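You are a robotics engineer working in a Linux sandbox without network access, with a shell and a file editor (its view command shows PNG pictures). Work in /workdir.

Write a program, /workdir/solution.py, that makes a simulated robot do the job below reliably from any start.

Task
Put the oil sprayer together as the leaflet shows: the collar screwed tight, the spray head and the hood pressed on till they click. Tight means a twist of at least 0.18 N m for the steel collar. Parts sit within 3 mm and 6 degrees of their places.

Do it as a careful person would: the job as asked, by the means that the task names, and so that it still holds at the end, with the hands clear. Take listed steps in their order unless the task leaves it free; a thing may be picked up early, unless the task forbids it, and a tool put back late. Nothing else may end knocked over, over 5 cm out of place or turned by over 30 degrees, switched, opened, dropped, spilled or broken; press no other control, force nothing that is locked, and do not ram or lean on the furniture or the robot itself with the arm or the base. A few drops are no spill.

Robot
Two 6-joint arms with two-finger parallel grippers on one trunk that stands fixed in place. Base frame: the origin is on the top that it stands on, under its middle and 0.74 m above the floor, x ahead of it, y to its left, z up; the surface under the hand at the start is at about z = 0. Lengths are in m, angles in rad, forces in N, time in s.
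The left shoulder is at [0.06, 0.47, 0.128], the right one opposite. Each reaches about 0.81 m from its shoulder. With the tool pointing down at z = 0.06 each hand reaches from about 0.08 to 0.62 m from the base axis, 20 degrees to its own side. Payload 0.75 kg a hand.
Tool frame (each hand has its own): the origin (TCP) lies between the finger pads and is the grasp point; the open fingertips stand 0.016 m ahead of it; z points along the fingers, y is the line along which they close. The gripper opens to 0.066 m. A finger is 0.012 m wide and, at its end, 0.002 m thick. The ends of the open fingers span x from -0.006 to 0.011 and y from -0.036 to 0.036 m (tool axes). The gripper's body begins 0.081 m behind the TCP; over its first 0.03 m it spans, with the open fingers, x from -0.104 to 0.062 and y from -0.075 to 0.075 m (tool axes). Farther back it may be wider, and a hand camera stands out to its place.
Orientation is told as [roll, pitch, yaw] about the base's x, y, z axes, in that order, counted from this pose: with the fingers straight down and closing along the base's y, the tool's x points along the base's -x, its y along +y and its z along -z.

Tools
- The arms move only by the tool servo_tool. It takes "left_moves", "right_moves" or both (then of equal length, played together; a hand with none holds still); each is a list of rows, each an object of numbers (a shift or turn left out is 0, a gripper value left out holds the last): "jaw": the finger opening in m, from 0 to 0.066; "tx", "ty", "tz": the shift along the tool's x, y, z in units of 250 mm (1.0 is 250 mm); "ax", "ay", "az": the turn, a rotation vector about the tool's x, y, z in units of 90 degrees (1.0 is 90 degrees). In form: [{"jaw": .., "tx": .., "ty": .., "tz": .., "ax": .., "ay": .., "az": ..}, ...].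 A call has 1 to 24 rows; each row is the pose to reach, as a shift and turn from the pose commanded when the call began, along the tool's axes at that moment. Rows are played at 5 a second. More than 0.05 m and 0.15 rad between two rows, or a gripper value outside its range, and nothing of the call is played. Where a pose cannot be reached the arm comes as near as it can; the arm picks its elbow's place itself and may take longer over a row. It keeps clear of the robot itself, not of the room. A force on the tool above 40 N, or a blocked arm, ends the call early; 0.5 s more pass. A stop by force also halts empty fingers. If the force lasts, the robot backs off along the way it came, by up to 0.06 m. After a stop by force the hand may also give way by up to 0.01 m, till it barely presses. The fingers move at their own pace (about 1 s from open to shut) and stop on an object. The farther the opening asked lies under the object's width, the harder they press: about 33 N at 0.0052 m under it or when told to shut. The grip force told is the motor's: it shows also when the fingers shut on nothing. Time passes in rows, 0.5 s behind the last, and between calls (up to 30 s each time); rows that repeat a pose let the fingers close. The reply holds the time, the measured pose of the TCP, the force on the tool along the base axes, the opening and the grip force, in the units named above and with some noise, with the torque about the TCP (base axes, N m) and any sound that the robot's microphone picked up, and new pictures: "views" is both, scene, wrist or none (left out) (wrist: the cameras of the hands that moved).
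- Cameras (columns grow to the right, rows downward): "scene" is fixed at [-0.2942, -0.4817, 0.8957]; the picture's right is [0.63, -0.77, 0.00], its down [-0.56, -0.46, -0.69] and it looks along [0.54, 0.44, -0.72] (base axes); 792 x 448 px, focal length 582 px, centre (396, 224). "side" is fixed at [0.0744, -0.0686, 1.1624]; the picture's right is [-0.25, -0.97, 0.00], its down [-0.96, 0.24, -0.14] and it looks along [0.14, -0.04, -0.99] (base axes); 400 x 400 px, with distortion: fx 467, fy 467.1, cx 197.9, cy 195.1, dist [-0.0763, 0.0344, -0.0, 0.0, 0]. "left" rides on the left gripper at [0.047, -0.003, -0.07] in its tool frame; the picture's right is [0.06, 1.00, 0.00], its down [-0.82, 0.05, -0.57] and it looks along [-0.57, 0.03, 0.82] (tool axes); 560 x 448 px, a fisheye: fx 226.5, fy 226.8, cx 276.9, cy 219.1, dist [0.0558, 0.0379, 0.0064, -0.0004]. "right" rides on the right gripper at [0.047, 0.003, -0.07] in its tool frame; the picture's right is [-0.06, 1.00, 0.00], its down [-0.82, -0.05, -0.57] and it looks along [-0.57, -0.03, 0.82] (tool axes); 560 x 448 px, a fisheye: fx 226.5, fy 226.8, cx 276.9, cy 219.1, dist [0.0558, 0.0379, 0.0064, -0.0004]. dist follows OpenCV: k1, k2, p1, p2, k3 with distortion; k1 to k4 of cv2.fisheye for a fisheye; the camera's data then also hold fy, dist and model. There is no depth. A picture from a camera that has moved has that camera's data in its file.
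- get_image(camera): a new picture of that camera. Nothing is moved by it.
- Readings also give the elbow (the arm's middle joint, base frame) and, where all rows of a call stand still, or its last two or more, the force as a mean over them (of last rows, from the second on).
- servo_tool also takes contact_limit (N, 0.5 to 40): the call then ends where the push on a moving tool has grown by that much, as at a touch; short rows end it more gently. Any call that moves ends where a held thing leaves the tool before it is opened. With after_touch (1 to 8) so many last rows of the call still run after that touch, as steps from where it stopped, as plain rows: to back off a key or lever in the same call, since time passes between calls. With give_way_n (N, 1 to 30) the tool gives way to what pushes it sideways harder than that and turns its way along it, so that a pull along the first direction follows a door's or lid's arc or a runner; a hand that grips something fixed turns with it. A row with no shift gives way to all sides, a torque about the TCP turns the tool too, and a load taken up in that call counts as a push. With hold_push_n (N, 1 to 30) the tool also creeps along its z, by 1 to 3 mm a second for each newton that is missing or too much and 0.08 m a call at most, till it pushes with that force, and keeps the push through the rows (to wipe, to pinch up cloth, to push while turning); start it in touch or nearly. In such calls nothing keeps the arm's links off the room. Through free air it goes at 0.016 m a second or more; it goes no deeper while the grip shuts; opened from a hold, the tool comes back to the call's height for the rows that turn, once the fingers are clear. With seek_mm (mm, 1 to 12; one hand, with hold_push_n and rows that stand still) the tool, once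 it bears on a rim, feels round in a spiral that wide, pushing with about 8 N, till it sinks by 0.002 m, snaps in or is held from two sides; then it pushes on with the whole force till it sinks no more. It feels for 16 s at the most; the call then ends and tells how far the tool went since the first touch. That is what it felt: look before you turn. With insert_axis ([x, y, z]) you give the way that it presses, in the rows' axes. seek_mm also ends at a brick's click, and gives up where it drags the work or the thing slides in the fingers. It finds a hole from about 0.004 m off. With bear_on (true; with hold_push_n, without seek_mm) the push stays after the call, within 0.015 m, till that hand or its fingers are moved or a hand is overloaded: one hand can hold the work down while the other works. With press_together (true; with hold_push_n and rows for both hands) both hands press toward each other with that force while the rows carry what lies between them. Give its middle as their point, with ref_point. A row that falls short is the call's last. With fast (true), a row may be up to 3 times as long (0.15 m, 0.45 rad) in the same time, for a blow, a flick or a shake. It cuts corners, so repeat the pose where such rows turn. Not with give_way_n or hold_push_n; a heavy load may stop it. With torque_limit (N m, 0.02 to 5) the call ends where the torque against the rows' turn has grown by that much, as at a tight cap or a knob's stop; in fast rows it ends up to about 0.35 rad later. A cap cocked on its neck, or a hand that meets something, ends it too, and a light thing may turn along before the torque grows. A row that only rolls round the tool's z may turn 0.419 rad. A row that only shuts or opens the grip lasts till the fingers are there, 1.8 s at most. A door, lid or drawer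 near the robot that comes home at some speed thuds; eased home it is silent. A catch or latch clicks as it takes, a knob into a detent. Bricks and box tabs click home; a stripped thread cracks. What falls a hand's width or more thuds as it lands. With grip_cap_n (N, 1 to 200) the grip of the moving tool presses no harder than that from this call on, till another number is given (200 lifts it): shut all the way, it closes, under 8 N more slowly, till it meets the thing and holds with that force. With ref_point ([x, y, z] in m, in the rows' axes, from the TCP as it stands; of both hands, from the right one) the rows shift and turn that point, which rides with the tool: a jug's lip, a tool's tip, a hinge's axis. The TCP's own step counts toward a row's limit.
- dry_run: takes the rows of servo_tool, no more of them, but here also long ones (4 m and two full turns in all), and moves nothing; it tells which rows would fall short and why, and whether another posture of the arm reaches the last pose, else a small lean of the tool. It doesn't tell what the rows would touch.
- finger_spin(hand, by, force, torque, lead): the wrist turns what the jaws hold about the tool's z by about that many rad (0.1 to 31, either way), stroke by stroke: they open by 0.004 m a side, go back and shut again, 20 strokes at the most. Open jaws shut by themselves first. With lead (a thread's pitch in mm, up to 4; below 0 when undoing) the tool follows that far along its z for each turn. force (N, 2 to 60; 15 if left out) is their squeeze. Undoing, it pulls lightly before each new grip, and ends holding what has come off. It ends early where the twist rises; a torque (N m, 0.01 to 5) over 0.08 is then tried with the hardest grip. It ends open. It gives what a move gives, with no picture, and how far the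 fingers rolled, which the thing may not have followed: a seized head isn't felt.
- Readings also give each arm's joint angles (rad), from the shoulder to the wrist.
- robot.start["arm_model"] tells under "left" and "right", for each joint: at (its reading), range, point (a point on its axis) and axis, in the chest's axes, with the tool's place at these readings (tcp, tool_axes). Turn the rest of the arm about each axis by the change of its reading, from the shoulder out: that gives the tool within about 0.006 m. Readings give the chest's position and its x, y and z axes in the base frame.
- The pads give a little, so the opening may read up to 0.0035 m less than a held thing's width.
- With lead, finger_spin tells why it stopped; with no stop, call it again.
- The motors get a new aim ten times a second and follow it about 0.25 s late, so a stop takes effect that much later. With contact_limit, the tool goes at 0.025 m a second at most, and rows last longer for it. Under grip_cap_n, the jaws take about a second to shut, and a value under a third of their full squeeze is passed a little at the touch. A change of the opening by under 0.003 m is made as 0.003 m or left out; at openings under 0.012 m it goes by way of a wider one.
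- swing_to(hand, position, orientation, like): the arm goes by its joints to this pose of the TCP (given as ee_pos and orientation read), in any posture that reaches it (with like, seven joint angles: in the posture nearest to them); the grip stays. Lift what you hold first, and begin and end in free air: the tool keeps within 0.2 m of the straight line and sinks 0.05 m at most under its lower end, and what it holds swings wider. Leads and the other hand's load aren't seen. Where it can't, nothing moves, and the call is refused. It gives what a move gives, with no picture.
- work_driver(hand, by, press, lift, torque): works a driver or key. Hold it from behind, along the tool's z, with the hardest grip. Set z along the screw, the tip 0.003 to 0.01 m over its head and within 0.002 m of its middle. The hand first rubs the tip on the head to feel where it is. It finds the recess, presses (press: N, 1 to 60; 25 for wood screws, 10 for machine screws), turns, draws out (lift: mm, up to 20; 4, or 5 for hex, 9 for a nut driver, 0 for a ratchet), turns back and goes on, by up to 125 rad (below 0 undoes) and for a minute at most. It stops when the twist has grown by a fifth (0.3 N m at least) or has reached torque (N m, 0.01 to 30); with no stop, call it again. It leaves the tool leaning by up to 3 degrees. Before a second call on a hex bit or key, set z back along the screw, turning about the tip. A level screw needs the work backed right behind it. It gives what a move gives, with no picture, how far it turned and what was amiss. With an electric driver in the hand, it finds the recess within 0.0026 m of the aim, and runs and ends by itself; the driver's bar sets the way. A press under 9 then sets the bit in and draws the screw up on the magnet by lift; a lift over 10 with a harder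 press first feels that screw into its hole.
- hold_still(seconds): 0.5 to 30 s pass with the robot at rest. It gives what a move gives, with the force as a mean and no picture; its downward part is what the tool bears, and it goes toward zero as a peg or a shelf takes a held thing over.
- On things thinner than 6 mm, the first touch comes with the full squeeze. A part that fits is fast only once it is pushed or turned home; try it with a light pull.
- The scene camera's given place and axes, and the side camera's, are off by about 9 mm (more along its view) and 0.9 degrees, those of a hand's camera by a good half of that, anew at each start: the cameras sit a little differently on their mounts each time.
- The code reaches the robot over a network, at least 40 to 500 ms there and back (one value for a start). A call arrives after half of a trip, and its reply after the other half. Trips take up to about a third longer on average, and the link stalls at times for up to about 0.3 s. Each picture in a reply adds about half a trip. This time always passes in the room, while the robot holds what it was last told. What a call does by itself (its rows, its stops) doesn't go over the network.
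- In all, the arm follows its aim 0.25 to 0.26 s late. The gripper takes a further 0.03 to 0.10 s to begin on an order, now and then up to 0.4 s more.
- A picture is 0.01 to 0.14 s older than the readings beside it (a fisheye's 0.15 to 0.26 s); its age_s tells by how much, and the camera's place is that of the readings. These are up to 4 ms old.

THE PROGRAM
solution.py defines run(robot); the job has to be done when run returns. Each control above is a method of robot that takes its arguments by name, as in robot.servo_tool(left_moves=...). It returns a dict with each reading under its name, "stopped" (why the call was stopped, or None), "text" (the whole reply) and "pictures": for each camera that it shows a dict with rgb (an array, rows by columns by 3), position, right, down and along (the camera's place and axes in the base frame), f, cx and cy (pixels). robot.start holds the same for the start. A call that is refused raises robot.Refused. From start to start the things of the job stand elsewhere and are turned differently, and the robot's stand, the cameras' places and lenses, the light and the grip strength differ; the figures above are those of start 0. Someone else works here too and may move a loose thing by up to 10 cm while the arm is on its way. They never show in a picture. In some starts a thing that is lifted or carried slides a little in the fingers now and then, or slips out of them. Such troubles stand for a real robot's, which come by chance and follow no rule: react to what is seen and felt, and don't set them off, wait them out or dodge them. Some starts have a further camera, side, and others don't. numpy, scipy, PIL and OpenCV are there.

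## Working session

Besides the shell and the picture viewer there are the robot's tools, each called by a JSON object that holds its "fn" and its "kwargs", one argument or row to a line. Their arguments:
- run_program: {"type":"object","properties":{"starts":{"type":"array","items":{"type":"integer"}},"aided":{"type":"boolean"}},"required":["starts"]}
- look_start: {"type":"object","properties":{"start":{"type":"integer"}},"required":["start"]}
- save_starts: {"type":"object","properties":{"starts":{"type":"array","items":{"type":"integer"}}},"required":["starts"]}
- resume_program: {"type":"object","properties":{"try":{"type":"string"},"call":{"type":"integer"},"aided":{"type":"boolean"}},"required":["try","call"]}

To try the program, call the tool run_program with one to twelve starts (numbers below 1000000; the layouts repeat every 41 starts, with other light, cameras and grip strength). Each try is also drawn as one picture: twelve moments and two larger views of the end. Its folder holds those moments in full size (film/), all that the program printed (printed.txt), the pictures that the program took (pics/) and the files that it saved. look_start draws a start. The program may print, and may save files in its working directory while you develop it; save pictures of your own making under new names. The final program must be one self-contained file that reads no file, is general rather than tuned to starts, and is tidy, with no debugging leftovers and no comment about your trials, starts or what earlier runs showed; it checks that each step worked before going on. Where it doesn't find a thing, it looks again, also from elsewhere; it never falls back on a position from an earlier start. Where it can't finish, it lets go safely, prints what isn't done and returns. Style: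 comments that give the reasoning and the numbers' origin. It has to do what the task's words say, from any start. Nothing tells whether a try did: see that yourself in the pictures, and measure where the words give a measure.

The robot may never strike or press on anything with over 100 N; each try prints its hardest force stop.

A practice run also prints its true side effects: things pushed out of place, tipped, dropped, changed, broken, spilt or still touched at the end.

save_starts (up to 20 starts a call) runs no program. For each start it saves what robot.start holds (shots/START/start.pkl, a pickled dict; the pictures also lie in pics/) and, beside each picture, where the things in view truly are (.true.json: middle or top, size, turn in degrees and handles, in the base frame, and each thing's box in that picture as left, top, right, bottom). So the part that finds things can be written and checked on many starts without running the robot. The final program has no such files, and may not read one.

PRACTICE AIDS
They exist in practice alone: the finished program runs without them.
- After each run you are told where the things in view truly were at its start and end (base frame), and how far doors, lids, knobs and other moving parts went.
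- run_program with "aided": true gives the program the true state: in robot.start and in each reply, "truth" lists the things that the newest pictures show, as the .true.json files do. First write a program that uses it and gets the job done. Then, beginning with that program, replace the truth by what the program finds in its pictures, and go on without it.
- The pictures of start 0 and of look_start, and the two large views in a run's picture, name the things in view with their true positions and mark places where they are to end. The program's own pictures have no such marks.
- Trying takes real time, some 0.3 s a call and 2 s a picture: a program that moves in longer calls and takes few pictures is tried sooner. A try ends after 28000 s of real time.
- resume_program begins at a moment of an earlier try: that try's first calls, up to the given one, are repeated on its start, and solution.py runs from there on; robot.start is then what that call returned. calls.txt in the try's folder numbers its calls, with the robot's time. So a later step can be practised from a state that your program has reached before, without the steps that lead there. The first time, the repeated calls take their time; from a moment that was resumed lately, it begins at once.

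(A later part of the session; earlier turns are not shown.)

```bash
cd /workdir; cat src/80_job*
```

```text
# ---------------------------------------------------------------- the job

PITCH, THREAD = 0.003, 4 * np.pi      # the collar sinks 6 mm in two turns
# The wrist reads about a quarter more than it gives, and 0.04 N m of friction on top. So
# this reading is some 0.3 N m at the collar: well over 0.18, and half of what the pads can give.
TIGHT = 0.45
TRIES = 12      # enough to recover from a mishap or two with each of the five parts


class Job(Hands):
    def __init__(self, rig):
        super().__init__(rig)
        self.seats = {}          # the parts on the bottle, with the heights of their feet
        self.turned = 0.0        # how far the collar has been screwed on
        self.carried = None      # the latest Carry, with the stance in which the part was taken
        self.views = []          # those for the calibration, until it has worked
        self.background = None   # a chart's planes with the edges of what is no part

    @property
    def todo(self):
        """The parts that are not home yet, in the leaflet's order."""
        return [part for part in PARTS[1:] if self.seats.get(part) != HOME[part]]

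    # -- looking round

    def survey(self, number):
        """Looks over the table with both hands and finds what is on it. Each further survey
        is taken from other places, and from higher, as the sprayer has grown."""
        shift = np.array([0.02 * np.cos(2.4 * number), 0.04 * np.sin(2.4 * number), 0.03]) * (number > 0)
        views = []
        for arm in self.rig.arms:
            arm.open(OPEN)
            arm.follow(arm.joint_path(parked(arm)))
        for arm in self.rig.arms:
            for q in survey_angles(arm, shift):
                arm.follow(arm.joint_path(q))
                views.append(arm.look())
            arm.follow(arm.joint_path(parked(arm)))
        if BOARD not in self.things:
            self.views += views
            self.find_furniture(self.views, calibrate(self.rig.arms, self.views))
            self.views = []
        self.find_things(views, again=number > 0)

    def find_things(self, views, again):
        """The part that was last in work may be on the table, or on the bottle: home, resting,
        or caught on its last edge. The bottle is looked for in each of these shapes."""
        chart = Chart(views)
        self.things = {BOARD: self.things[BOARD], BLOCK: self.find_block(chart)}
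        # The edges of board, leaflet and grain can pass for a lying part, so once known they are left out.
        if self.background is not None:
            chart.planes -= self.background
        part = next(iter(self.todo), None) if self.carried else None
        self.seats.pop(part, None)
        heights = sorted({HOME[part], REST[part], EDGES[part][-1]}) if part else []
        stacks = [Stack(self.seats)] + [Stack({**self.seats, part: height}) for height in heights]

        def missing():
            return [shape for shape in FOUND if shape not in (*self.things, *self.seats)]

        def look_for(shapes, share):
            for shape in shapes:
                self.search(stacks if shape is BOTTLE else [shape], chart, share * FOUND[shape])

        look_for(missing(), 1.0)
        if self.background is None and not missing():
            bare = [self.things[shape].distance(on_grid(self.things[shape].middle[2])) > 0.015 for shape in PARTS]
            self.background = np.float16(chart.planes) * np.all(bare, 0).reshape(GRID.shape[:2])
        # What stands in glare or has fallen over shows less well. On looking again a fainter
        # match will do, now that the places of all that is plain are ruled out.
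        look_for([shape for shape in missing() if again and shape is not part], FAINT)
        if part and BOTTLE in self.things:
            seen = self.things[BOTTLE]
            self.things[BOTTLE] = Placed(stacks[0], seen.origin, seen.axes)
            on_it = self.mouth_votes(part, views) > 0 if part in INNER else part in seen.shape.seats
            if on_it and part not in self.things:
                self.note_on_bottle(part, seen.shape.seats.get(part, REST[part]), views)
            elif part not in self.things:
                look_for([part], FAINT)
        if missing():
            raise Trouble(f"the {missing()[0].name} was not found")

    def mouth_votes(self, part, views):
        """The votes of the views for the filter tube or the pump being the last thing put into the bottle."""
        bottle = Placed(BOTTLE, self.things[BOTTLE].origin, self.things[BOTTLE].axes)
        say('mouth',part.name,np.round(darkness(bottle, 0.004, 0.022, views),2)) #dev
        return filter_on_top(bottle, views) * (1 if part is FILTER else -1)

    def note_on_bottle(self, part, height, views):
        """A part that is caught counts as loose, and so does a cap that has not clicked: it will
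        be taken off and put on anew. The collar is home only once it has been felt to be tight."""
        if self.rig.clicked if part in CAPS else height <= REST[part]:
            self.set_seat(part, height + 0.0005 if part is COLLAR else HOME[part])
        else:
            bottle = self.things[BOTTLE]
            guess = Placed(part, bottle.at(height), bottle.axes)
            self.things[part] = fit(guess, nearest_views(views, guess.middle),
                                    freedom(0.003 * np.eye(3), 0.08 * np.eye(3)[:2]), guess.middle)
        say('on bottle',part.name,height,part in self.things) #dev

    def set_seat(self, part, height):
        self.seats[part] = height
        foot = self.things[BOTTLE].origin
        self.things[BOTTLE] = resting(Stack(self.seats), STANDING, np.r_[foot[:2], self.floor(foot)])

    # -- the steps

    def place_bottle(self):
        """Moves the bottle to where both hands can work on it, unless it is well placed."""
        bottle = self.things[BOTTLE]
        reach = max(norm((bottle.origin - arm.shoulder)[:2]) for arm in self.rig.arms)
        choices = [(self.outlook(bottle.origin, self.todo), None)] if way_of(bottle) == STANDING and reach < 0.57 else []
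        for spot in self.free_spots(BOTTLE, 4):
            carry = self.carry(bottle, resting(bottle.shape, STANDING, spot))
            choices.append((self.outlook(spot, self.todo) + carry.cost + 3 * bool(self.seats), carry))
        say('bottle',[(round(c,1),k and k.put and k.put.place[:2]) for c,k in choices]) #dev
        cost, carry = cheapest(choices)
        if cost == np.inf:
            raise Trouble("there is no place to work on the bottle")
        if carry:
            self.move(carry)

    def pick(self, part):
        """Takes a part in a grip in which it can be mounted. Where that is awkward, the part is
        first set down elsewhere or another way up; each time, a little more awkwardness is borne."""
        for bearable in range(6, 12):
            carry = self.mounting(self.things[part])
            cost, first = self.detour(part) if carry.cost > bearable else (np.inf, None)
            with suppress(OtherEnd):
                if cost < carry.cost:
                    self.move(first)
                elif carry.arm:
                    say('mount',part.name,'cost %.1f'%carry.cost,carry.arm.name,carry.grip.height,carry.held.axis) #dev
                    self.take(carry)
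                    return carry
                else:
                    break
        raise Trouble(f"the {part.name} cannot be taken where it is")

    def mount(self, part):
        """Takes a part from the table and puts it on the bottle."""
        self.rig.clicked = False
        carry = self.pick(part)
        arm, watcher = carry.arm, self.rig.other(carry.arm)
        self.insert(arm, REST[part] + carry.grip.drop, self.bring(carry))
        self.release(arm)
        # An inner part shows in the bottle's mouth. With an outer one the bottle's outline has to
        # fit better than without it; or nearly as well with the head, which adds little to it.
        without = self.sight(watcher)[1] * (0.85 if part is HEAD else 1)
        self.set_seat(part, HOME[part] if part in CAPS else REST[part])
        seen = self.sight(watcher)[1]
        if seen < GLIMPSED or (self.mouth_votes(part, [arm.look()]) < 0 if part in INNER else seen < without):
            del self.seats[part]
            raise Trouble(f"the {part.name} is not seen on the bottle")

    def screw(self):
        """Screws the collar tight while the other hand holds the bottle."""
        cost, arm, turning, hold = self.screwing()
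        if cost == np.inf:
            raise Trouble("there is no room to hold the bottle")
        holder = self.rig.other(arm)
        say('screw cost %.1f'%cost,arm.name,hold.place,hold.axes[:,2]) #dev
        self.park(arm)
        for hand in (holder, arm):
            hand.open(OPEN)
        self.travel(holder, hold.above)
        self.confirm(self.things[BOTTLE], self.sight(holder)[1], GLIMPSED)
        holder.way_out = holder.pose()
        holder.line(hold.place, hold.axes, 0.012)
        holder.shut()
        st(holder,'holds') #dev
        if not holder.holds(2 * BOTTLE.radius):
            raise Trouble("the bottle is not between the fingers")
        # The collar's axis has to be the wrist's, or it would be swung round.
        self.come_down(arm, turning, BOTTLE, self.seats[COLLAR] + COLLAR_GRIP, PAD * UP)
        self.tighten(arm, arm.q[5])
        self.set_seat(COLLAR, HOME[COLLAR])
        self.release(arm)
        self.park(arm)
        self.release(holder)

    def stroke(self, arm, start, by):
        """Takes a new grip at the roll `start` and turns the collar, until the twist rises.
        With 16 N the pads slip at 0.35 N m, which spares the thread when the stop comes late."""
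        back = np.linspace(0, start - arm.q[5], 8)[1:]
        arm.servo([row(jaw=0.056)] * 2 + [row(swing=roll * UP, jaw=0.056) for roll in back])
        arm.shut(16)
        if not arm.holds(2 * COLLAR.radius):
            raise Trouble("the collar is not between the fingers")
        # The first stroke bears down a little, so that the thread takes.
        sink = PITCH * by / (2 * np.pi) + 0.0015 * (self.turned < STROKE / 2)
        start = arm.q[5]
        reply = arm.servo([row(share * sink * UP, share * by * UP) for share in np.linspace(0, 1, 25)[1:]],
                          torque_limit=0.12 if by > 0 else 0.5)
        self.turned += arm.q[5] - start
        self.set_seat(COLLAR, REST[COLLAR] - PITCH * np.clip(self.turned, 0, THREAD - 0.5) / (2 * np.pi))
        say('stroke turned %.2f'%self.turned,'twist',arm.twist,'gap %.1f'%(arm.gap*1000),arm.pose()[0]*1000,bool(reply['stopped'])) #dev
        return bool(reply["stopped"]) or arm.twist > 0.2

    def tighten(self, arm, middle):
        """Turns the collar in strokes about the roll `middle`, until it is tight."""
        enough = TIGHT
        for _ in range(20):
            before = self.turned
            if not self.stroke(arm, middle - STROKE / 2, STROKE):
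                continue
            if self.turned > THREAD - 2:
                # With the full grip, each small step adds up to 0.1 N m.
                for _ in range(16):
                    arm.servo([row(swing=0.025 * UP)] * 2, grip_cap_n=200)
                    say('twist',arm.twist) #dev
                    if arm.twist > enough:
                        return
                # The pads have slipped with the full grip, so less will do in the next one.
                enough = 0.8 * TIGHT
            elif self.turned < before + 0.3:
                # It binds before the thread's end even in a new grip, so it is cocked: undo it.
                for _ in range(int(self.turned / STROKE) + 2):
                    self.stroke(arm, middle + STROKE / 2, -STROKE)
                self.turned = 0.0
        raise Trouble("the collar does not go tight")

    def assemble(self):
        """Does the steps that are left."""
        self.place_bottle()
        for part in self.todo:
            dump(self) #dev
            if part not in self.seats:
                self.mount(part)
                self.turned = 0.0
            dump(self) #dev
            if part is COLLAR:
                self.screw()

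    def clear_hands(self):
        """Empties both hands and parks them. A part that has entered its place is let go
        there; any other is set down on the board."""
        for arm in sorted(self.rig.arms, key=lambda arm: -arm.pose()[0][2]):
            part = arm.load and arm.holds(self.carried.grip.width) and arm.load.shape.part
            if part and part not in self.seats and not (arm.way_out and self.entered(arm)):
                self.put_back(arm)
            elif arm.way_out or arm.load:
                self.release(arm)
            self.park(arm)

    def entered(self, arm):
        part = arm.load.shape
        return part in ENTRY and self.foot(arm) < ENTRY[part] - 0.006 and self.off_axis(arm) < 0.005


def run(robot):
    job, done = Job(Rig(robot)), False
    for number in range(TRIES):
        try:
            if number:
                job.clear_hands()
            # The last two tries only serve to let go safely.
            if not done and number < TRIES - 2:
                job.survey(number)
                dump(job) #dev
                job.assemble()
                done = True
                job.clear_hands()
            break
        except Trouble as trouble:
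            say('TROUBLE',trouble); dump(job) #dev
            print(f"Trouble: {trouble}.")
            job.mishaps.append(job.heading)
    left = ", ".join(part.name for part in job.todo) or "the last check"
    print("The oil sprayer is put together." if done else f"Not done: {left}.")
```

```bash
cd /workdir; cat src/70_hands*
```

```text
# ---------------------------------------------------------------- handling

# The least quality of a close look's fit that counts as seeing a thing: an empty place gives
# about 0.05, the thing 0.13 or more. Less will do for the bottle in a single view, as the
# room shows through its glass.
SEEN, GLIMPSED = 0.09, 0.07


def fit_side(bottle, view, others):
    """Fits the bottle in a view from the side. To a leaning hand it shows 1.5 mm high, give or
    take as much; with more freedom the fit would take a thread for the rim. The search over
    distance and the camera's roll as well can miss, so it also starts from one without them."""
    ahead = unit((bottle.origin - view.centre) * [1, 1, 0])
    spread = freedom([0.0025 * cross(ahead, UP), 0.0013 * UP, 0.0025 * ahead], [0.012 * ahead])
    top, guess = bottle.at(bottle.shape.length), bottle.moved(0.0015 * UP)
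    rough = fit(guess, [view], spread[:2], top, others)
    return max(fit(guess, [view], spread, top, others), fit(rough, [view], spread * [[0.5], [0.5], [1], [1]], top, others),
               key=lambda seen: seen.quality)


class Hands(Planner):
    """The moves that the job is made of."""

    def travel(self, arm, goal):
        """Where a route straightens the wrist, the arm may stop short; it goes on from there."""
        self.heading = arm, goal
        for _ in range(3):
            if np.abs(goal - arm.q).max() < 0.02:
                return
            path = self.route(arm, goal)
            if path is not None:
                with suppress(FellShort):
                    return arm.follow(path)
        raise Trouble(f"there is no free way for the {arm.name} arm")

    def park(self, arm):
        self.travel(arm, parked(arm))

    def withdraw(self, arm):
        """Goes straight back to where the hand came from."""
        if arm.way_out:
            arm.line(*arm.way_out, 0.012)
        arm.way_out, arm.bias = None, np.zeros(3)

    def release(self, arm):
        arm.open()
        arm.load = None
        self.withdraw(arm)

    def confirm(self, thing, quality, least):
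        """Checks that a close look shows a thing at its place. Where it was missed before, a
        survey has found it since; so it merely shows badly, and half the quality will do."""
        if quality < least * (0.5 if any(norm(thing.middle - spot) < 0.006 for spot in self.missed) else 1):
            self.missed.append(thing.middle)
            raise Trouble(f"the {thing.shape.name} is not seen at its place")

    def come_down(self, arm, stance, part, height, offset):
        """Comes down on a part, looking again on the way, until the point `offset` of the
        tool is on the part's axis at this height."""
        self.travel(arm, stance.above)
        thing, axes, views = self.things[part], stance.axes, []
        for rise, doubt in ((0.015, 0.004), (0.0, 0.0015)):
            views.append(arm.look())
            seen = self.refit(thing, views, doubt)
            note('down',part,seen,thing) #dev
            self.confirm(thing, seen.quality, SEEN)
            if seen.axis @ thing.axis < 0:
                self.things[part] = seen
                self.withdraw(arm)
                raise OtherEnd(f"the {part.name} is the other way round")
            if way_of(thing) == LYING:
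                axes = turn(cross(thing.axis, seen.axis)) @ axes
            thing = self.things[part] = seen
            place = thing.at(height) - axes @ offset
            arm.way_out = place + HOVER * UP, axes
            arm.line(place + rise * UP, axes, 0.012)
        arm.settle(place, axes)

    def take(self, carry):
        """Picks a part up."""
        arm, grip, part = carry.arm, carry.grip, carry.held.shape.part
        self.park(self.rig.other(arm))
        arm.open(carry.opening)
        self.come_down(arm, carry.take, part, grip.height, PAD)
        arm.shut()
        st(arm,'gripped') #dev
        if not arm.holds(grip.width):
            raise Trouble(f"the {part.name} is not between the fingers")
        arm.load = carry.held
        self.carried = carry._replace(take=Stance(0, *arm.pose(), carry.take.above))
        del self.things[part]
        if part is BOTTLE:
            arm.way_out = arm.way_out[0] - (HOVER - LOW) * UP, arm.way_out[1]
        self.withdraw(arm)

    def still_holds(self, arm):
        if not arm.holds(self.carried.grip.width):
            raise Trouble(f"the {self.carried.held.shape.name} has slipped")

    def set_down(self, arm, stance):
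        """Sets down what the hand holds; a millimetre too deep, so that it surely stands."""
        self.travel(arm, stance.above)
        self.still_holds(arm)
        arm.way_out = stance.place + HOVER * UP, stance.axes
        arm.line(stance.place + 0.01 * UP, stance.axes, 0.012)
        arm.line(stance.place - 0.001 * UP, stance.axes, 0.004)
        thing = arm.load.carried(stance.place, stance.axes)
        self.release(arm)
        # A round part may have turned in the fingers, so its spin is set anew.
        spot = np.r_[thing.middle[:2], self.floor(thing.middle)]
        self.things[thing.shape.part] = resting(thing.shape, way_of(thing), spot, yaw_of(thing))

    def put_back(self, arm):
        """Sets the held part down the way up that it was, on a free spot if there is one. It
        may have swung in the fingers, so the hand's old pose is only the last resort."""
        was = self.carried.held.carried(self.carried.take.place, self.carried.take.axes)
        goals = [resting(was.shape, way_of(was), spot, yaw_of(was)) for spot in self.free_spots(was.shape.part, 3)]
        stances = [self.stance(arm, tool_poses(goal, arm.load), arm.opening) for goal in goals]
        self.withdraw(arm)
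        self.park(self.rig.other(arm))
        self.set_down(arm, cheapest(stances + [self.carried.take._replace(cost=20)]))

    def move(self, carry):
        """Takes a part to another place on the board."""
        part = carry.held.shape.part
        say('move',part.name,'cost %.1f'%carry.cost,carry.arm.name,carry.grip.height,carry.held.axis,'to',carry.put.place) #dev
        self.take(carry)
        self.set_down(carry.arm, carry.put)
        seen = self.refit(self.things[part], [carry.arm.look()])
        note('set',part,seen,self.things[part]) #dev
        self.confirm(self.things[part], seen.quality, SEEN)
        self.things[part] = seen.moved((self.things[part].middle - seen.middle) * UP)

    def sight(self, watcher, others=(), rise=0.0):
        """A view of the bottle from the side, and how well the bottle shows, `rise` above its place.
        The camera's own place is uncertain by some mm, so it is set by where the bottle's top shows."""
        view, bottle = watcher.look(), self.things[BOTTLE].moved(rise * UP)
        seen = fit_side(bottle, view, others)
        note('sight',BOTTLE,seen,bottle,[view],others) #dev
        view.centre = view.centre + bottle.at(bottle.shape.length) - seen.at(bottle.shape.length)
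        return view, seen.quality

    def watch(self, arm, lookouts, doubt):
        """Finds the part that an arm holds over the bottle, in the other hand's views from one
        or two lookouts, and returns the views."""
        watcher, bottle, sights = self.rig.other(arm), self.things[BOTTLE], []
        for q in lookouts:
            self.travel(watcher, q)
            place, axes = arm.pose()
            fingers = Placed(Fingers(arm.gap), place, axes)
            sights.append(self.sight(watcher, [fingers]))
        self.still_holds(arm)
        views, qualities = zip(*sights)
        both = len(views) == 2
        if both:
            self.confirm(bottle, np.mean(qualities), SEEN)

        def spread(shifts, turns=()):
            """A single view tells nothing about the distance, nor about a lean toward it."""
            ahead = unit((bottle.origin - views[0].centre) * [1, 1, 0])
            return freedom(shifts, turns) if both else freedom([shift - shift @ ahead * ahead for shift in shifts],
                                                               [swing @ ahead * ahead for swing in turns])

        # A part can slide between the pads and swing about the line between them. A long one
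        # is held by a narrow rim or hub, so it can lean toward a pad as well.
        shifts, turns, leans = doubt * np.eye(3), [12 * doubt * axes[:, 0], 12 * doubt * axes[:, 1]], (0, 0.12, -0.12)
        if arm.load.shape.length < 0.05:
            # The fingers cover much of a short part, but their own edges are plain. They tell
            # where the hand truly is; and the part is midway between them.
            fingers = fit(fingers, views, spread(shifts), place, [arm.load.carried(place, axes)])
            say('fingers',np.round((fingers.origin-place)*1000,1)) #dev
            arm.bias, place = arm.bias + fingers.origin - place, fingers.origin
            shifts, turns[0], leans = doubt * (axes * [0.5, 0.12, 0.7]).T, turns[0] / 4, (0,)
        held, pad, others = arm.load.carried(place, axes), place + axes @ PAD, [fingers, bottle]
        # The room's edges can pass for the head's ends. Its green tells that it is there, and how
        # high; but no more than that, as a flank may be white with glare.
        green = fit(held, views, spread(shifts, turns), pad, others, green=True) if held.shape is HEAD else None
        if green:
            held, shifts = held.moved((green.middle - held.middle) * UP), shifts * [1, 1, 0.3]
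        # A wide swing is believed only if it fits better by more than fits scatter.
        swings = product(leans, (0, 0.12, -0.12, 0.25, -0.25), [0]) if both else [(0, 0, 0)]
        fits = [fit(held.swung(axes @ swing, pad), views, spread(shifts, turns), pad, others) for swing in swings]
        seen = max(fits, key=lambda seen: seen.quality + 0.04 * (seen is fits[0]))
        note('watch%d'%len(views),held.shape,seen,held,views,others) #dev
        if both and (green or seen).quality < SEEN:
            raise Trouble(f"the {held.shape.name} is not seen between the fingers")
        arm.load = seen.gripped(place, axes)
        return views

    def aimed(self, arm, height):
        """The pose in which the held part is upright on the bottle's axis, its foot at this height."""
        axes = arm.pose()[1]
        axes = turn(cross(axes @ arm.load.axis, UP)) @ axes
        return self.things[BOTTLE].origin + height * UP - axes @ arm.load.origin, axes

    def foot(self, arm):
        """The height of the held part's foot over the bottle's."""
        return self.things[BOTTLE].local(arm.load.carried(*arm.pose()).origin)[2]

    def off_axis(self, arm):
        return norm(self.things[BOTTLE].local(arm.load.carried(*arm.pose()).origin)[:2])

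    def bring(self, carry):
        """Takes the held part over the bottle. Returns the lookouts for the other hand."""
        arm, part, bottle = carry.arm, carry.held.shape, self.things[BOTTLE]
        self.travel(arm, carry.put.above)
        # From the side, the room's edges can pass for the bare glass; from above they cannot.
        if part is FILTER and carry.put.axes[2, 2] < -0.8:
            seen = fit(bottle, [arm.look()], freedom(0.003 * np.eye(3)[:2]), bottle.middle, [arm.load.carried(*arm.pose())])
            note('over',BOTTLE,seen,bottle) #dev
            self.confirm(bottle, seen.quality, GLIMPSED)
        path = arm.line_path(carry.put.place, carry.put.axes, 0.02)
        others = np.concatenate([arm_balls(arm, q, OPEN, True) for q in [arm.q] + path])
        # For the collar the bottle's neck has to be in the picture too.
        return self.lookouts(self.rig.other(arm), bottle.at(ENTRY[part] - 0.02 * (part is COLLAR)), others)

    def sink(self, arm, height):
        """Lowers the held part to this height, and tells whether it got there. The arm is soft,
        so a part that catches stays high; stages of 16 mm keep its push under 20 N."""
        stop = np.inf
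        while stop > height and self.foot(arm) > height + 0.002:
            stop = max(self.foot(arm) - 0.016, height)
            arm.line(*self.aimed(arm, stop), 0.0035)
            say('lower %.3f'%stop,np.round(self.things[BOTTLE].local(arm.load.carried(*arm.pose()).origin)*1000,1),arm.force) #dev
            if self.foot(arm) > stop + 0.005:
                return False
        return True

    def poise(self, arm, edge):
        """Holds a part 4 mm over an edge, and tells whether it got there. What counts is its
        foot, or the point of it that is level with the bottle's rim."""
        there = self.sink(arm, edge + 0.005)
        if there:
            arm.settle(*self.aimed(arm, edge + 0.004), arm.load.at(max(BOTTLE.length - edge, 0)))
            say('poised',np.round(self.things[BOTTLE].local(arm.load.carried(*arm.pose()).origin)*1000,1)) #dev
        return there

    def line_up(self, arm, lookouts):
        """Holds a part just over its entry. Tells whether it is seen within 2 mm of the
        bottle's axis; if it is farther off, the two looks disagree."""
        part = arm.load.shape
        lookouts = sorted(lookouts, key=lambda q: norm(q - self.rig.other(arm).q))
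        views, bottle, aside = self.watch(arm, lookouts, 0.003), self.things[BOTTLE], np.zeros(3)
        if part is COLLAR:
            # The views were set by the pump, which can sit 3.5 mm off the neck's axis. The collar
            # has 1 mm of play round the neck and 2 mm round the pump, so the neck counts double.
            neck = Placed(NECK, bottle.origin, bottle.axes)
            neck = fit(neck, views, freedom(0.0012 * np.eye(3)[:2]), neck.middle, [bottle])
            aside = 2 / 3 * (neck.origin - bottle.origin)
            say('neck q %.2f'%neck.quality,np.round(aside*1500,1)) #dev
        arm.way_out = self.aimed(arm, ENTRY[part] + 0.012)
        self.poise(arm, ENTRY[part])
        self.watch(arm, lookouts[1:], 0.001)
        say('off %.1f'%(self.off_axis(arm)*1000)) #dev
        if self.off_axis(arm) > 0.002:
            return False
        arm.bias = arm.bias - aside
        return True

    def lower(self, arm, height):
        """Lowers the held part past each of its edges, and tells whether it got down to this height."""
        return (all(self.poise(arm, edge) and self.sink(arm, max(edge - 0.008, height)) for edge in EDGES[arm.load.shape])
                and self.sink(arm, height))

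    def snap_on(self, arm):
        """Presses the held cap home, harder each time up to the 30 N that a push fit may
        need; the way that it has yet to go adds up to 8 N. Tells whether it clicked."""
        part = arm.load.shape
        for force in (12, 19, 26):
            arm.press(*self.aimed(arm, HOME[part]), force)
            say('press',force,self.rig.clicked,np.round(self.things[BOTTLE].local(arm.load.carried(*arm.pose()).origin)*1000,1),arm.force) #dev
            # One that is still above its last edge sits on that, and more force would cock it.
            if self.rig.clicked or self.foot(arm) > EDGES[part][-1] - 0.001:
                break
        return self.rig.clicked

    def insert(self, arm, height, lookouts):
        """Brings the held part down to this height on the bottle, and a cap on till it clicks.
        One that catches is lifted and lined up anew."""
        part, watcher = arm.load.shape, self.rig.other(arm)
        for _ in range(4):
            if self.line_up(arm, lookouts) and self.lower(arm, height) and (part not in CAPS or self.snap_on(arm)):
                return self.still_holds(arm)
            if part in CAPS and self.rig.clicked:
                return self.still_holds(arm)
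            low = arm.pose()
            arm.line(*arm.way_out, 0.006)
            # If the bottle shows clearly better as high as the collar has come up, the thread
            # has taken hold after all.
            rise = (arm.pose()[0] - low[0])[2]
            if part is COLLAR and self.sight(watcher, rise=rise)[1] > 1.2 * self.sight(watcher)[1]:
                say('came up') #dev
                return arm.line(*low, 0.003)
        raise Trouble(f"the {part.name} does not go in")
```

```bash
cd /workdir; cat src/60_plan*
```

```text
# ---------------------------------------------------------------- planning

PAD = np.array([0.0025, 0.0, 0.010])      # where the pads touch: on their middle line, 6 mm from the tips
HOVER = 0.05      # a hand comes down on a part, and takes it up, over this height
LOW = 0.02        # the bottle is carried lower, as it is of glass
FALL = 0.04       # the farthest that a part is let slide into the bottle

# Balls (x, y, z, radius) that cover the hand behind the fingers with 5 mm to spare: the
# jaws' rail, their motor, the camera, the box opposite it, the wrist.
HAND_BODY = np.array([(x, y, -0.086, 0.019) for x in (-0.008, 0.008) for y in np.linspace(-0.063, 0.063, 7)]
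                     + [(-0.013, 0, -0.114, 0.036), (0.05, 0, -0.082, 0.019), (0.032, 0, -0.1, 0.024),
                        (-0.088, 0, -0.117, 0.039), (-0.055, 0, -0.12, 0.026), (0, 0, -0.16, 0.048), (0, 0, -0.2, 0.05)])
_SECTIONS = np.array([[(x, y, z) for x in (x0, (x0 + x1) / 2, x1) for y in ys] for z, x0, x1, ys in FINGER])
FINGER_POINTS = np.concatenate([np.linspace(a, b, 2, endpoint=False) for a, b in zip(_SECTIONS, _SECTIONS[1:])]).reshape(-1, 3)
FINGER_BALLS = np.array([(0.003, 0.002, 0.009, 0.009), (0.002, 0.006, -0.005, 0.013), (0, 0.012, -0.025, 0.021),
                         (0.002, 0.015, -0.05, 0.028)])
NO_BALLS = np.zeros((0, 4))


class Grip:
    """A way to hold a part: at this height and width (mm), the fingers' direction this many
    degrees from its axis at least and at most. `drop`: how far above its seat it is let
    go (mm), so that the fingers stay over the bottle's rim. If that is more than FALL, the
    grip only serves to move the part."""

    def __init__(self, height, width, least, most, drop=0):
        self.height, self.width, self.drop = height / 1000, width / 1000, drop / 1000
        self.angles = [np.radians(a) for a in range(-180, 180, 10) if least <= abs(a) <= most]

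    def held(self, shape, angle):
        axes = ry(np.pi + angle)
        return Placed(shape, PAD - self.height * axes[:, 2], axes)


GRIPS = {BOTTLE: [Grip(103.5, 34, 0, 90), Grip(73, 52, 0, 90)],                      # neck, body
         FILTER: [Grip(87, 33, 0, 30, drop=15), Grip(68, 25, 50, 100, drop=37),       # flange, tube
                  Grip(35, 25, 70, 110, drop=70)],
         PUMP: [Grip(99, 16, 0, 80, drop=1), Grip(72, 16.5, 70, 100, drop=28)],       # hub, body
         HEAD: [Grip(12.5, 20, 0, 100), Grip(8.5, 20, 100, 180)],                     # from its top, from its foot
         COLLAR: [Grip(13.5, 44, 0, 180)], HOOD: [Grip(20, 38, 0, 180)]}

# A pose with the readings from which the hand comes to it; a way to carry a part from one
# stance to another; and who turns the collar while who holds the bottle.
Stance = namedtuple("Stance", "cost place axes above", defaults=(np.inf, None, None, None))
Carry = namedtuple("Carry", "cost arm grip opening held take put", defaults=(np.inf,) + (None,) * 6)
Screwing = namedtuple("Screwing", "cost arm turn hold")
STROKE = 2.4      # rad; short enough for the turning hand's box to stay away from the holding hand
COLLAR_GRIP = GRIPS[COLLAR][0].height      # high on its 20.5 mm band, which keeps the two hands apart


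def cheapest(choices):
    return min(choices, key=lambda choice: choice[0])


def skin(thing):
    """Points all over a part, as balls without radius."""
    part = thing.shape.part
    rings = np.r_[part.profile, (part.walls[:, :2] + part.walls[:, 2:]) / 2]
    angle = np.linspace(0, 2 * np.pi, 8, endpoint=False)[:, None]
    points = np.dstack(np.broadcast_arrays(rings[:, 1] * np.cos(angle), rings[:, 1] * np.sin(angle), rings[:, 0]))
    points = thing.origin + points.reshape(-1, 3) @ thing.axes.T
    return np.c_[points, 0 * points[:, 0]]


def arm_balls(arm, q, gap, coarse=False):
    """Balls that cover forearm, hand and fingers at these readings. `coarse` takes a
    few large ones for the fingers, which is close enough between the two arms."""
    place, axes = arm.pose(q)
    finger = (FINGER_BALLS if coarse else np.c_[FINGER_POINTS, 0 * FINGER_POINTS[:, 0]]) + [0, gap / 2, 0, 0]
    balls = np.r_[HAND_BODY, finger, finger * [1, -1, 1, 1]]
    balls[:, :3] = place + balls[:, :3] @ axes.T
    elbow, wrist = arm.chain(q)[:2]
    return np.r_[balls, np.c_[np.linspace(elbow, wrist, 6), np.full(6, 0.045)]]


def apart(balls, others):
    """The least gap between two sets of balls."""
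    return (cdist(balls[:, :3], others[:, :3]) - others[:, 3] - balls[:, 3:]).min(initial=1.0)


def tool_poses(thing, held):
    """The tool's poses, all round a part's axis, at which it holds the part like this."""
    for spin in np.linspace(0, 2 * np.pi, 24, endpoint=False):
        axes = thing.axes @ rz(spin) @ held.axes.T
        yield thing.origin - axes @ held.origin, axes


def strain(arm, q):
    """How awkward a posture is: nearly stretched, the wrist nearly straight or much
    twisted, or a joint near its end."""
    spare = np.minimum(q - arm.limit[:, 0], arm.limit[:, 1] - q)
    return (3 * max(0.9 - q[2], 0) + 6 * max(0.35 - abs(q[4]), 0) + 0.2 * abs(q[3]) + 0.05 * abs(q[5])
            + 3 * np.maximum(0.3 - spare, 0).sum())


def parked(arm):
    """Readings with the arm folded above its own side of the table."""
    return np.array([-0.35 * arm.side, -0.55, 1.95, 0.0, 1.74, 0.0])


DETOURS = [(0.06, 0.0), (0.12, 0.0), (0.19, 0.0), (0.0, 0.07), (0.06, 0.11)]


def drawn_back(arm, q, rise, back):
    """Readings with the tool higher and back along its fingers, and as much nearer to the
    shoulder as the reach demands."""
    place, axes = arm.pose(q)
    inward = unit((arm.shoulder - place) * [1, 1, 0])
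    for pull in np.arange(0, 0.2, 0.02):
        moved = arm.solve(place + rise * UP - back * axes[:, 2] + pull * inward, axes, q)
        if moved is not None and moved[2] > min(q[2], 0.8) - 0.05:
            return moved
    return q


class Planner(Bench):
    """Chooses poses and routes. A choice has a cost; about 1 is a slight drawback."""

    def stance(self, arm, poses, gap, rise=HOVER, back=0.0, without=(), others=NO_BALLS):
        """The best of these poses to come to from `rise` higher and `back` behind it.
        `without`: parts that do not count as in the way; `others`: balls that do."""
        best = Stance()
        for place, axes in poses:
            away = rise * UP - back * axes[:, 2]
            top = arm.solve(place + away, axes, EASY, 0.1)
            low = None if top is None else arm.solve(place, axes, top, 0.1)
            if low is None or np.abs(top - low).max() > 0.3 + 6 * norm(away):
                continue
            cost = max(strain(arm, top), strain(arm, low)) + 3 * abs(axes[2, 1])
            # Once may be chance, but a posture that keeps bringing trouble is given up.
            cost += sum(who is arm and norm(q - top) < 0.5 for who, q in self.mishaps) ** 2
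            if cost < best.cost:
                balls = arm_balls(arm, low, gap)
                swept = np.concatenate([balls + np.r_[shift, 0] for shift in np.linspace(0 * away, away, 3)])
                room = min(self.room(swept, without, ground=False).min(), apart(arm_balls(arm, low, gap, True), others))
                # The fingertips have to come close to what a part rests on, so that gap counts less.
                ground = min(self.things[BOARD].distance(balls[:, :3]) - balls[:, 3]).clip(max=min(balls[:, 2] - balls[:, 3]))
                cost += 0.02 / room + 0.005 / ground if min(room, ground) > 0.0015 else np.inf
                best = cheapest([best, Stance(cost, place, axes, top)])
        return best

    def route(self, arm, goal):
        """The shortest route that leaves room, by way of poses above or behind both ends, or
        of the parking pose; None if there is none."""
        other = self.rig.other(arm)
        others = arm_balls(other, other.q, other.gap, True)
        stops = [arm.q, goal, parked(arm)] + [drawn_back(arm, q, rise, back) for q in (arm.q, goal) for rise, back in DETOURS]

        def room(q):
            balls = arm_balls(arm, q, arm.gap)
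            if arm.load:
                balls = np.r_[balls, skin(arm.load.carried(*arm.pose(q)))]
            return min(self.room(balls).min(), apart(arm_balls(arm, q, arm.gap, True), others))

        least = min(room(arm.q) - 0.003, room(goal) - 0.003, 0.003)

        @cache
        def leg(a, b):
            path = arm.joint_path(stops[b], stops[a]) if np.abs(stops[b] - stops[a]).max() > 1e-3 else []
            gaps = np.array([room(q) for q in path])
            return 0.1 * len(path) + np.sum(np.where(gaps > least, (np.maximum(0.025 - gaps, 0) / 0.015) ** 3, np.inf)), path

        count, best = len(DETOURS), (np.inf, None)
        routes = [(0, first, *middle, last, 1) for first in (0, *range(3, 3 + count)) for middle in ((), (2,))
                  for last in (1, *range(3 + count, 3 + 2 * count))]
        for route in routes:
            cost, path = 0.0, []
            for a, b in zip(route, route[1:]):
                if a != b and cost < best[0]:
                    # A row's rest at each corner keeps the arm from cutting it.
                    cost, path = cost + leg(a, b)[0] + 0.3, path + leg(a, b)[1] + [stops[b]]
            best = cheapest([best, (cost, path)])
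            if best[0] < 0.11 * len(path):
                break
        return best[1]

    def carry(self, thing, goal, mounting=False, cramped=False):
        """The best arm and grip to take a part from where it rests to `goal`. If it is too
        cramped there for any, the jaws open less and the hand may tip to a side."""
        part, best = thing.shape.part, Carry()
        # Once the collar is on, it covers the bottle's neck.
        grips = GRIPS[part][1:] if part is BOTTLE and COLLAR in thing.shape.seats else GRIPS[part]
        for arm, (grip, angle) in product(self.rig.arms, [(grip, angle) for grip in grips for angle in grip.angles]):
            # A cap is pressed on from above: a leaning wrist would have to bear the push.
            if mounting and (grip.drop > FALL or part in CAPS and abs(angle) > 0.55):
                continue
            held, drop = grip.held(thing.shape, angle), grip.drop * mounting
            opening, tip = min(grip.width + (0.008 if cramped else 0.018), OPEN), 0.75 if cramped else 0.3
            ends = [(thing, HOVER, [part]), (goal, LOW if part is BOTTLE else HOVER, [part])]
            if mounting:
                ends[1] = goal.moved(drop * UP), ENTRY[part] + 0.012 - REST[part] - drop, [part, BOTTLE]
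            cost, stances = 50 * drop + 4 * cramped, []
            for at, rise, without in ends:
                # Those poses count whose fingers point at most level, and the steeper the better.
                poses = [pose for pose in tool_poses(at, held) if pose[1][2, 2] < 0.1 and abs(pose[1][2, 1]) < tip]
                if poses and cost < best.cost:
                    stances.append(self.stance(arm, poses, opening, rise, without=without))
                    cost += stances[-1].cost + 2 * (1 + max(pose[1][2, 2] for pose in poses))
            if len(stances) == 2 and cost < best.cost:
                best = Carry(cost, arm, grip, opening, held, *stances)
        return best if best.arm or cramped else self.carry(thing, goal, mounting, True)

    def mounting(self, thing):
        """The best way to take a part straight onto the bottle."""
        goal = self.things[BOTTLE].origin + REST[thing.shape] * UP
        return self.carry(thing, Placed(thing.shape, goal, np.eye(3)), True)

    def detour(self, part):
        """The best way to set a part down so that it is easier to mount, and what that costs
        in all. A hand turns a part by a quarter at most, so one that is upside down is laid
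        on its side first, and stood up in a second go; so is one that lies awkwardly."""
        thing, best = self.things[part], (np.inf, Carry())
        ways = [LYING] if part is PUMP or way_of(thing) == INVERTED else [STANDING, LYING]
        for way, spot in product(ways, self.free_spots(part, 3)):
            if way != ways[0] and (best[0] < 12 or way_of(thing) == STANDING):
                break
            for yaw in np.arange(0, 2 * np.pi, np.pi / 4) if way == LYING else [0.0]:
                goal = resting(part, way, spot, yaw)
                carry = self.carry(thing, goal)
                if carry.cost < best[0]:
                    on = (self.mounting(goal).cost if part is PUMP or way == STANDING
                          else self.carry(goal, resting(part, STANDING, spot)).cost + 2)
                    best = cheapest([best, (carry.cost + min(on, 20), carry)])
        return best

    def free_spots(self, part, count):
        """Spots on the board, 4 cm or more apart, that both hands reach with ease and that
        leave room round the standing bottle, or round any other part even if it lies; the
        best come first."""
        size = part.radius if part is BOTTLE else max(part.length / 2, part.radius)
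        spots = np.array([(x, y, BOARD_TOP) for x in np.arange(0.14, 0.34, 0.01) for y in np.arange(-0.2, 0.201, 0.01)])
        low, high = (self.room(np.c_[spots + up * UP, 0 * spots[:, 0]], [part], ground=False) - size for up in (0.015, 0.09))
        far = np.max([norm((spots - arm.shoulder)[:, :2]) for arm in self.rig.arms], 0)
        cost = (0.03 / np.maximum(low, 1e-4) + 0.05 / np.maximum(high, 1e-4) + 30 * np.maximum(0.2 - spots[:, 0], 0)
                + (50 if part is BOTTLE else 5) * np.maximum(far - 0.51, 0))
        cost[self.things[BOARD].distance(spots - UP) > -size - 0.01] = np.inf
        for _ in range(count):
            spot = spots[cost.argmin()]
            cost[norm(spots - spot) < 0.04] = np.inf
            yield spot

    def over_bottle(self, arm, height):
        """The stance in which a hand grips from straight above what is at this height on the bottle."""
        place = self.things[BOTTLE].origin + (height + PAD[2]) * UP
        return self.stance(arm, [(place, attitude(yaw)) for yaw in np.arange(0, 2 * np.pi, 0.2)], OPEN, without=[BOTTLE])

    def screwing(self):
        """The best stances for the hand that turns the collar and for the one that holds the
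        bottle. That one lies nearly level, its camera just over the board and its box just
        under the other hand."""
        foot, choices = self.things[BOTTLE].origin, []
        poses = [(foot + height * UP - 0.004 * attitude(yaw, lean)[:, 2], attitude(yaw, lean))
                 for yaw in np.arange(0, 2 * np.pi, 0.2) for lean, height in ((-1.4, 0.061), (-1.47, 0.068), (-1.52, 0.072))]
        for arm in self.rig.arms:
            turning = self.over_bottle(arm, REST[COLLAR] + COLLAR_GRIP)
            if turning.cost < np.inf:
                low = arm.solve(turning.place - (REST[COLLAR] - HOME[COLLAR]) * UP, turning.axes, turning.above)
                swept = np.concatenate([arm_balls(arm, low + roll * np.eye(6)[5], 0.056, True)
                                        for roll in np.linspace(-STROKE / 2, STROKE / 2, 7)])
                room = self.room(swept, [BOTTLE]).min()
                # The hands come close here, so their balls count without the 5 mm to spare.
                hold = self.stance(self.rig.other(arm), poses, OPEN, 0.0, 0.06, [BOTTLE], swept - [0, 0, 0, 0.01])
                choices.append(Screwing(turning.cost + hold.cost + (0.02 / room if room > 0 else np.inf), arm, turning, hold))
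        return cheapest(choices + [Screwing(np.inf, None, None, None)])

    def outlook(self, foot, steps):
        """What these steps of the job would cost with the bottle standing there."""
        real, self.things = self.things, dict(self.things)
        seats, cost = dict(real[BOTTLE].shape.seats), 0.0
        for part in steps:
            self.things[BOTTLE] = Placed(Stack(seats), foot, np.eye(3))
            if part in self.things:
                cost += min(self.mounting(self.things[part]).cost, 8)      # 8: about what a detour costs
                del self.things[part]
            if part is COLLAR:
                cost += self.screwing().cost
            seats[part] = HOME[part]
        self.things = real
        return cost

    def lookouts(self, arm, point, others=NO_BALLS):
        """Two postures in which a hand's camera is level with a point and sees it from
        directions well apart, the nearer one first. `others`: balls to keep clear of."""
        found = []
        for yaw, lean, far in product(np.arange(0, 2 * np.pi, 0.2), (-0.9, -1.2, -1.5), (0.135, 0.165)):
            axes = attitude(yaw, lean)
            place = point - far * rz(yaw)[:, 0] + 0.01 * UP - axes @ arm.mount[0]
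            stance = self.stance(arm, [(place, axes)], OPEN, 0, others=others)
            if stance.cost < np.inf:
                found.append((stance.cost + 30 * far, yaw, stance.above))
        if not found:
            raise Trouble("there is no place to watch from")
        first, second = min(product(found, repeat=2),
                            key=lambda two: two[0][0] + two[1][0] + 1.5 / (np.sin(two[0][1] - two[1][1]) ** 2 + 0.05))
        say('lookouts',round(first[1],1),round(second[1],1),'cost %.1f %.1f'%(first[0],second[0])) #dev
        return sorted((first[2], second[2]), key=lambda q: norm(q - arm.q))
```

View /workdir/runs/038_start180/film.png

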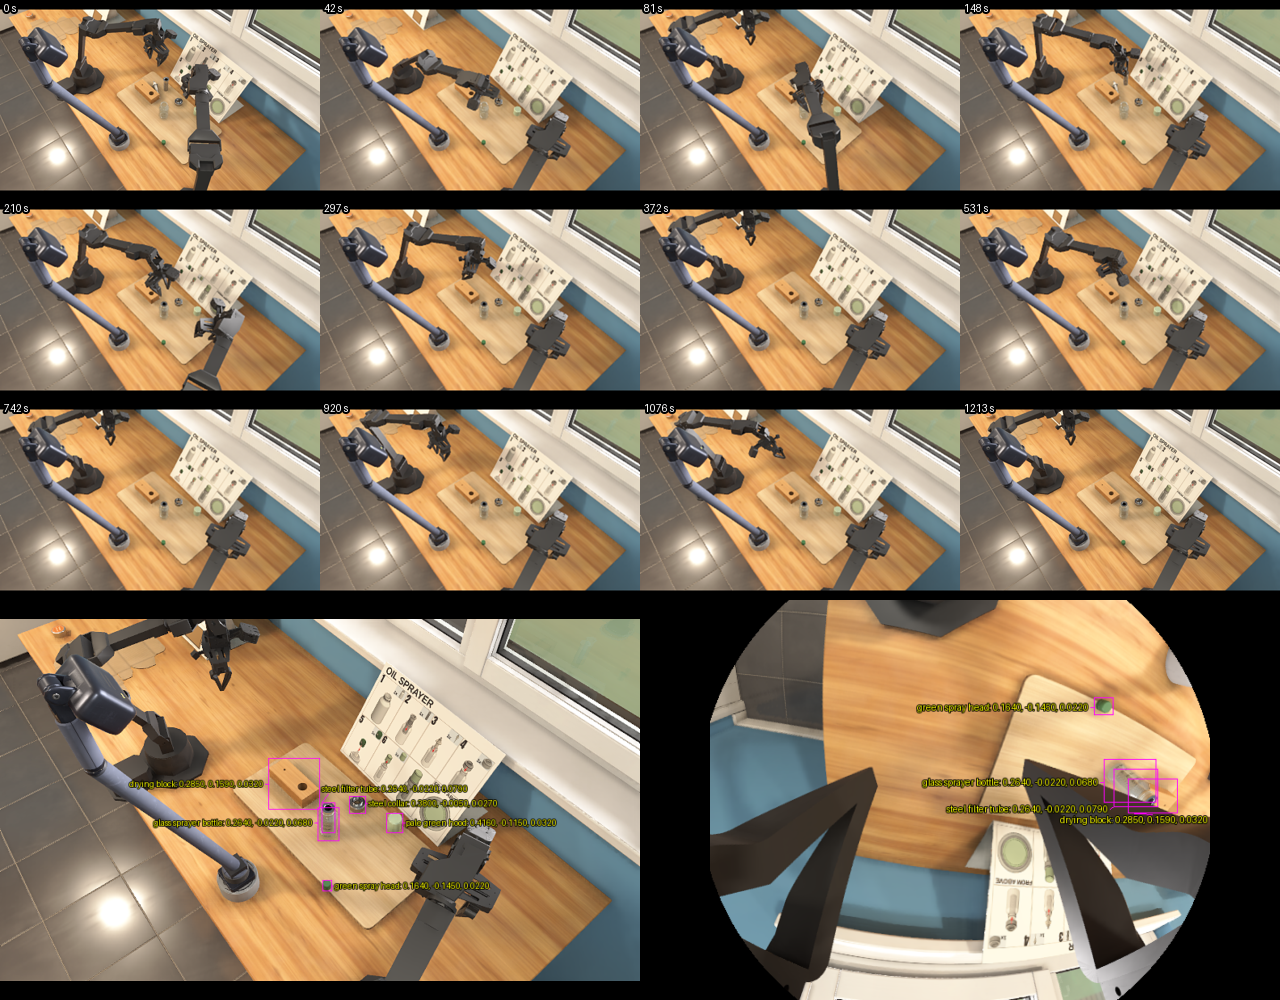

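```bash
cd /workdir; cut -c1-200 runs/038_start180/calls.txt | sed -n 1,150p; ls runs/038_start180/pics | head -100
```

```text
1 1.4 s servo_tool
2 5.3 s servo_tool
3 6.8 s servo_tool
4 10.2 s servo_tool
5 12.3 s servo_tool
6 13.1 s servo_tool
7 16.1 s servo_tool
8 16.9 s servo_tool
9 19.3 s servo_tool
10 20.1 s servo_tool
11 23.1 s servo_tool
12 23.9 s servo_tool
13 26.6 s servo_tool
14 27.5 s servo_tool
15 30.6 s servo_tool
16 31.5 s servo_tool
17 35.0 s servo_tool
18 35.9 s servo_tool
19 38.4 s servo_tool
20 39.3 s servo_tool
21 42.0 s servo_tool
22 42.9 s servo_tool
23 47.0 s servo_tool
24 47.9 s servo_tool
25 53.4 s servo_tool
26 55.7 s servo_tool
27 57.8 s servo_tool
28 58.6 s servo_tool
29 61.5 s servo_tool
30 62.4 s servo_tool
31 64.7 s servo_tool
32 65.6 s servo_tool
33 68.5 s servo_tool
34 69.4 s servo_tool
35 72.1 s servo_tool
36 73.0 s servo_tool
37 76.1 s servo_tool
38 77.0 s servo_tool
39 80.7 s servo_tool
40 81.6 s servo_tool
41 84.2 s servo_tool
42 85.0 s servo_tool
43 87.8 s servo_tool
44 88.6 s servo_tool
45 92.8 s servo_tool
46 93.6 s servo_tool
47 99.2 s servo_tool
48 101.4 s servo_tool
49 133.1 s servo_tool
50 137.6 s servo_tool
51 138.4 s servo_tool
52 140.2 s servo_tool
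53 141.1 s servo_tool
54 142.6 s servo_tool
55 143.9 s servo_tool
56 145.8 s servo_tool
57 147.8 s servo_tool
58 151.9 s servo_tool
59 152.8 s servo_tool
60 158.6 s servo_tool
61 161.0 s servo_tool
62 161.9 s servo_tool
63 167.8 s servo_tool
64 173.2 s servo_tool
65 174.7 s servo_tool
66 175.5 s servo_tool
67 177.5 s servo_tool
68 178.8 s servo_tool
69 180.1 s servo_tool
70 181.4 s servo_tool
71 182.7 s servo_tool
72 184.0 s servo_tool
73 184.9 s servo_tool
74 186.9 s servo_tool
75 188.9 s servo_tool
76 191.0 s servo_tool
77 193.1 s servo_tool
78 195.1 s servo_tool
79 196.6 s servo_tool
80 198.4 s servo_tool
81 201.1 s servo_tool
82 201.9 s servo_tool
83 202.9 s servo_tool
84 203.9 s servo_tool
85 209.8 s servo_tool
86 212.5 s servo_tool
87 214.1 s servo_tool
88 219.8 s servo_tool
89 221.9 s servo_tool
90 222.8 s servo_tool
91 224.8 s servo_tool
92 225.7 s servo_tool
93 227.2 s servo_tool
94 228.5 s servo_tool
95 229.8 s servo_tool
96 231.0 s servo_tool
97 232.3 s servo_tool
98 234.2 s servo_tool
99 236.2 s servo_tool
100 242.0 s servo_tool
101 245.7 s servo_tool
102 251.3 s servo_tool
103 253.8 s servo_tool
104 254.6 s servo_tool
105 259.1 s servo_tool
106 260.9 s servo_tool
107 266.4 s servo_tool
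108 271.9 s servo_tool
109 274.0 s servo_tool
110 275.8 s servo_tool
111 277.1 s servo_tool
112 278.5 s servo_tool
113 279.8 s servo_tool
114 281.6 s servo_tool
115 282.5 s servo_tool
116 285.6 s servo_tool
117 286.5 s servo_tool
118 288.9 s servo_tool
119 289.8 s servo_tool
120 292.7 s servo_tool
121 293.6 s servo_tool
122 296.3 s servo_tool
123 297.2 s servo_tool
124 300.5 s servo_tool
125 301.4 s servo_tool
126 304.9 s servo_tool
127 305.8 s servo_tool
128 308.3 s servo_tool
129 309.2 s servo_tool
130 311.9 s servo_tool
131 312.8 s servo_tool
132 316.5 s servo_tool
133 317.4 s servo_tool
134 322.9 s servo_tool
135 325.2 s servo_tool
136 327.4 s servo_tool
137 328.3 s servo_tool
138 331.2 s servo_tool
139 332.1 s servo_tool
140 334.4 s servo_tool
141 335.2 s servo_tool
142 338.3 s servo_tool
143 339.1 s servo_tool
144 343.3 s servo_tool
145 344.1 s servo_tool
146 347.9 s servo_tool
147 348.7 s servo_tool
148 352.7 s servo_tool
149 353.5 s servo_tool
150 359.1 s servo_tool
000_left.json
000_left.png
000_right.json
000_right.png
000_scene.json
000_scene.png
000_side.json
000_side.png
008_left.json
008_left.png
010_left.json
010_left.png
013_left.json
013_left.png
015_left.json
015_left.png
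018_left.json
018_left.png
020_left.json
020_left.png
023_left.json
023_left.png
025_left.json
025_left.png
028_left.json
028_left.png
030_left.json
030_left.png
036_right.json
036_right.png
039_right.json
039_right.png
042_right.json
042_right.png
044_right.json
044_right.png
047_right.json
047_right.png
049_right.json
049_right.png
052_right.json
052_right.png
054_right.json
054_right.png
057_right.json
057_right.png
059_right.json
059_right.png
067_left.json
067_left.png
070_left.json
070_left.png
077_left.json
077_left.png
081_right.json
081_right.png
086_right.json
086_right.png
094_right.json
094_right.png
105_right.json
105_right.png
106_right.json
106_right.png
107_left.json
107_left.png
115_left.json
115_left.png
117_left.json
117_left.png
131_right.json
131_right.png
144_left.json
144_left.png
146_left.json
146_left.png
148_left.json
148_left.png
150_left.json
150_left.png
152_left.json
152_left.png
155_left.json
155_left.png
157_left.json
157_left.png
159_left.json
159_left.png
161_left.json
161_left.png
164_left.json
164_left.png
168_right.json
168_right.png
170_right.json
170_right.png
173_right.json
173_right.png
175_right.json
175_right.png
```

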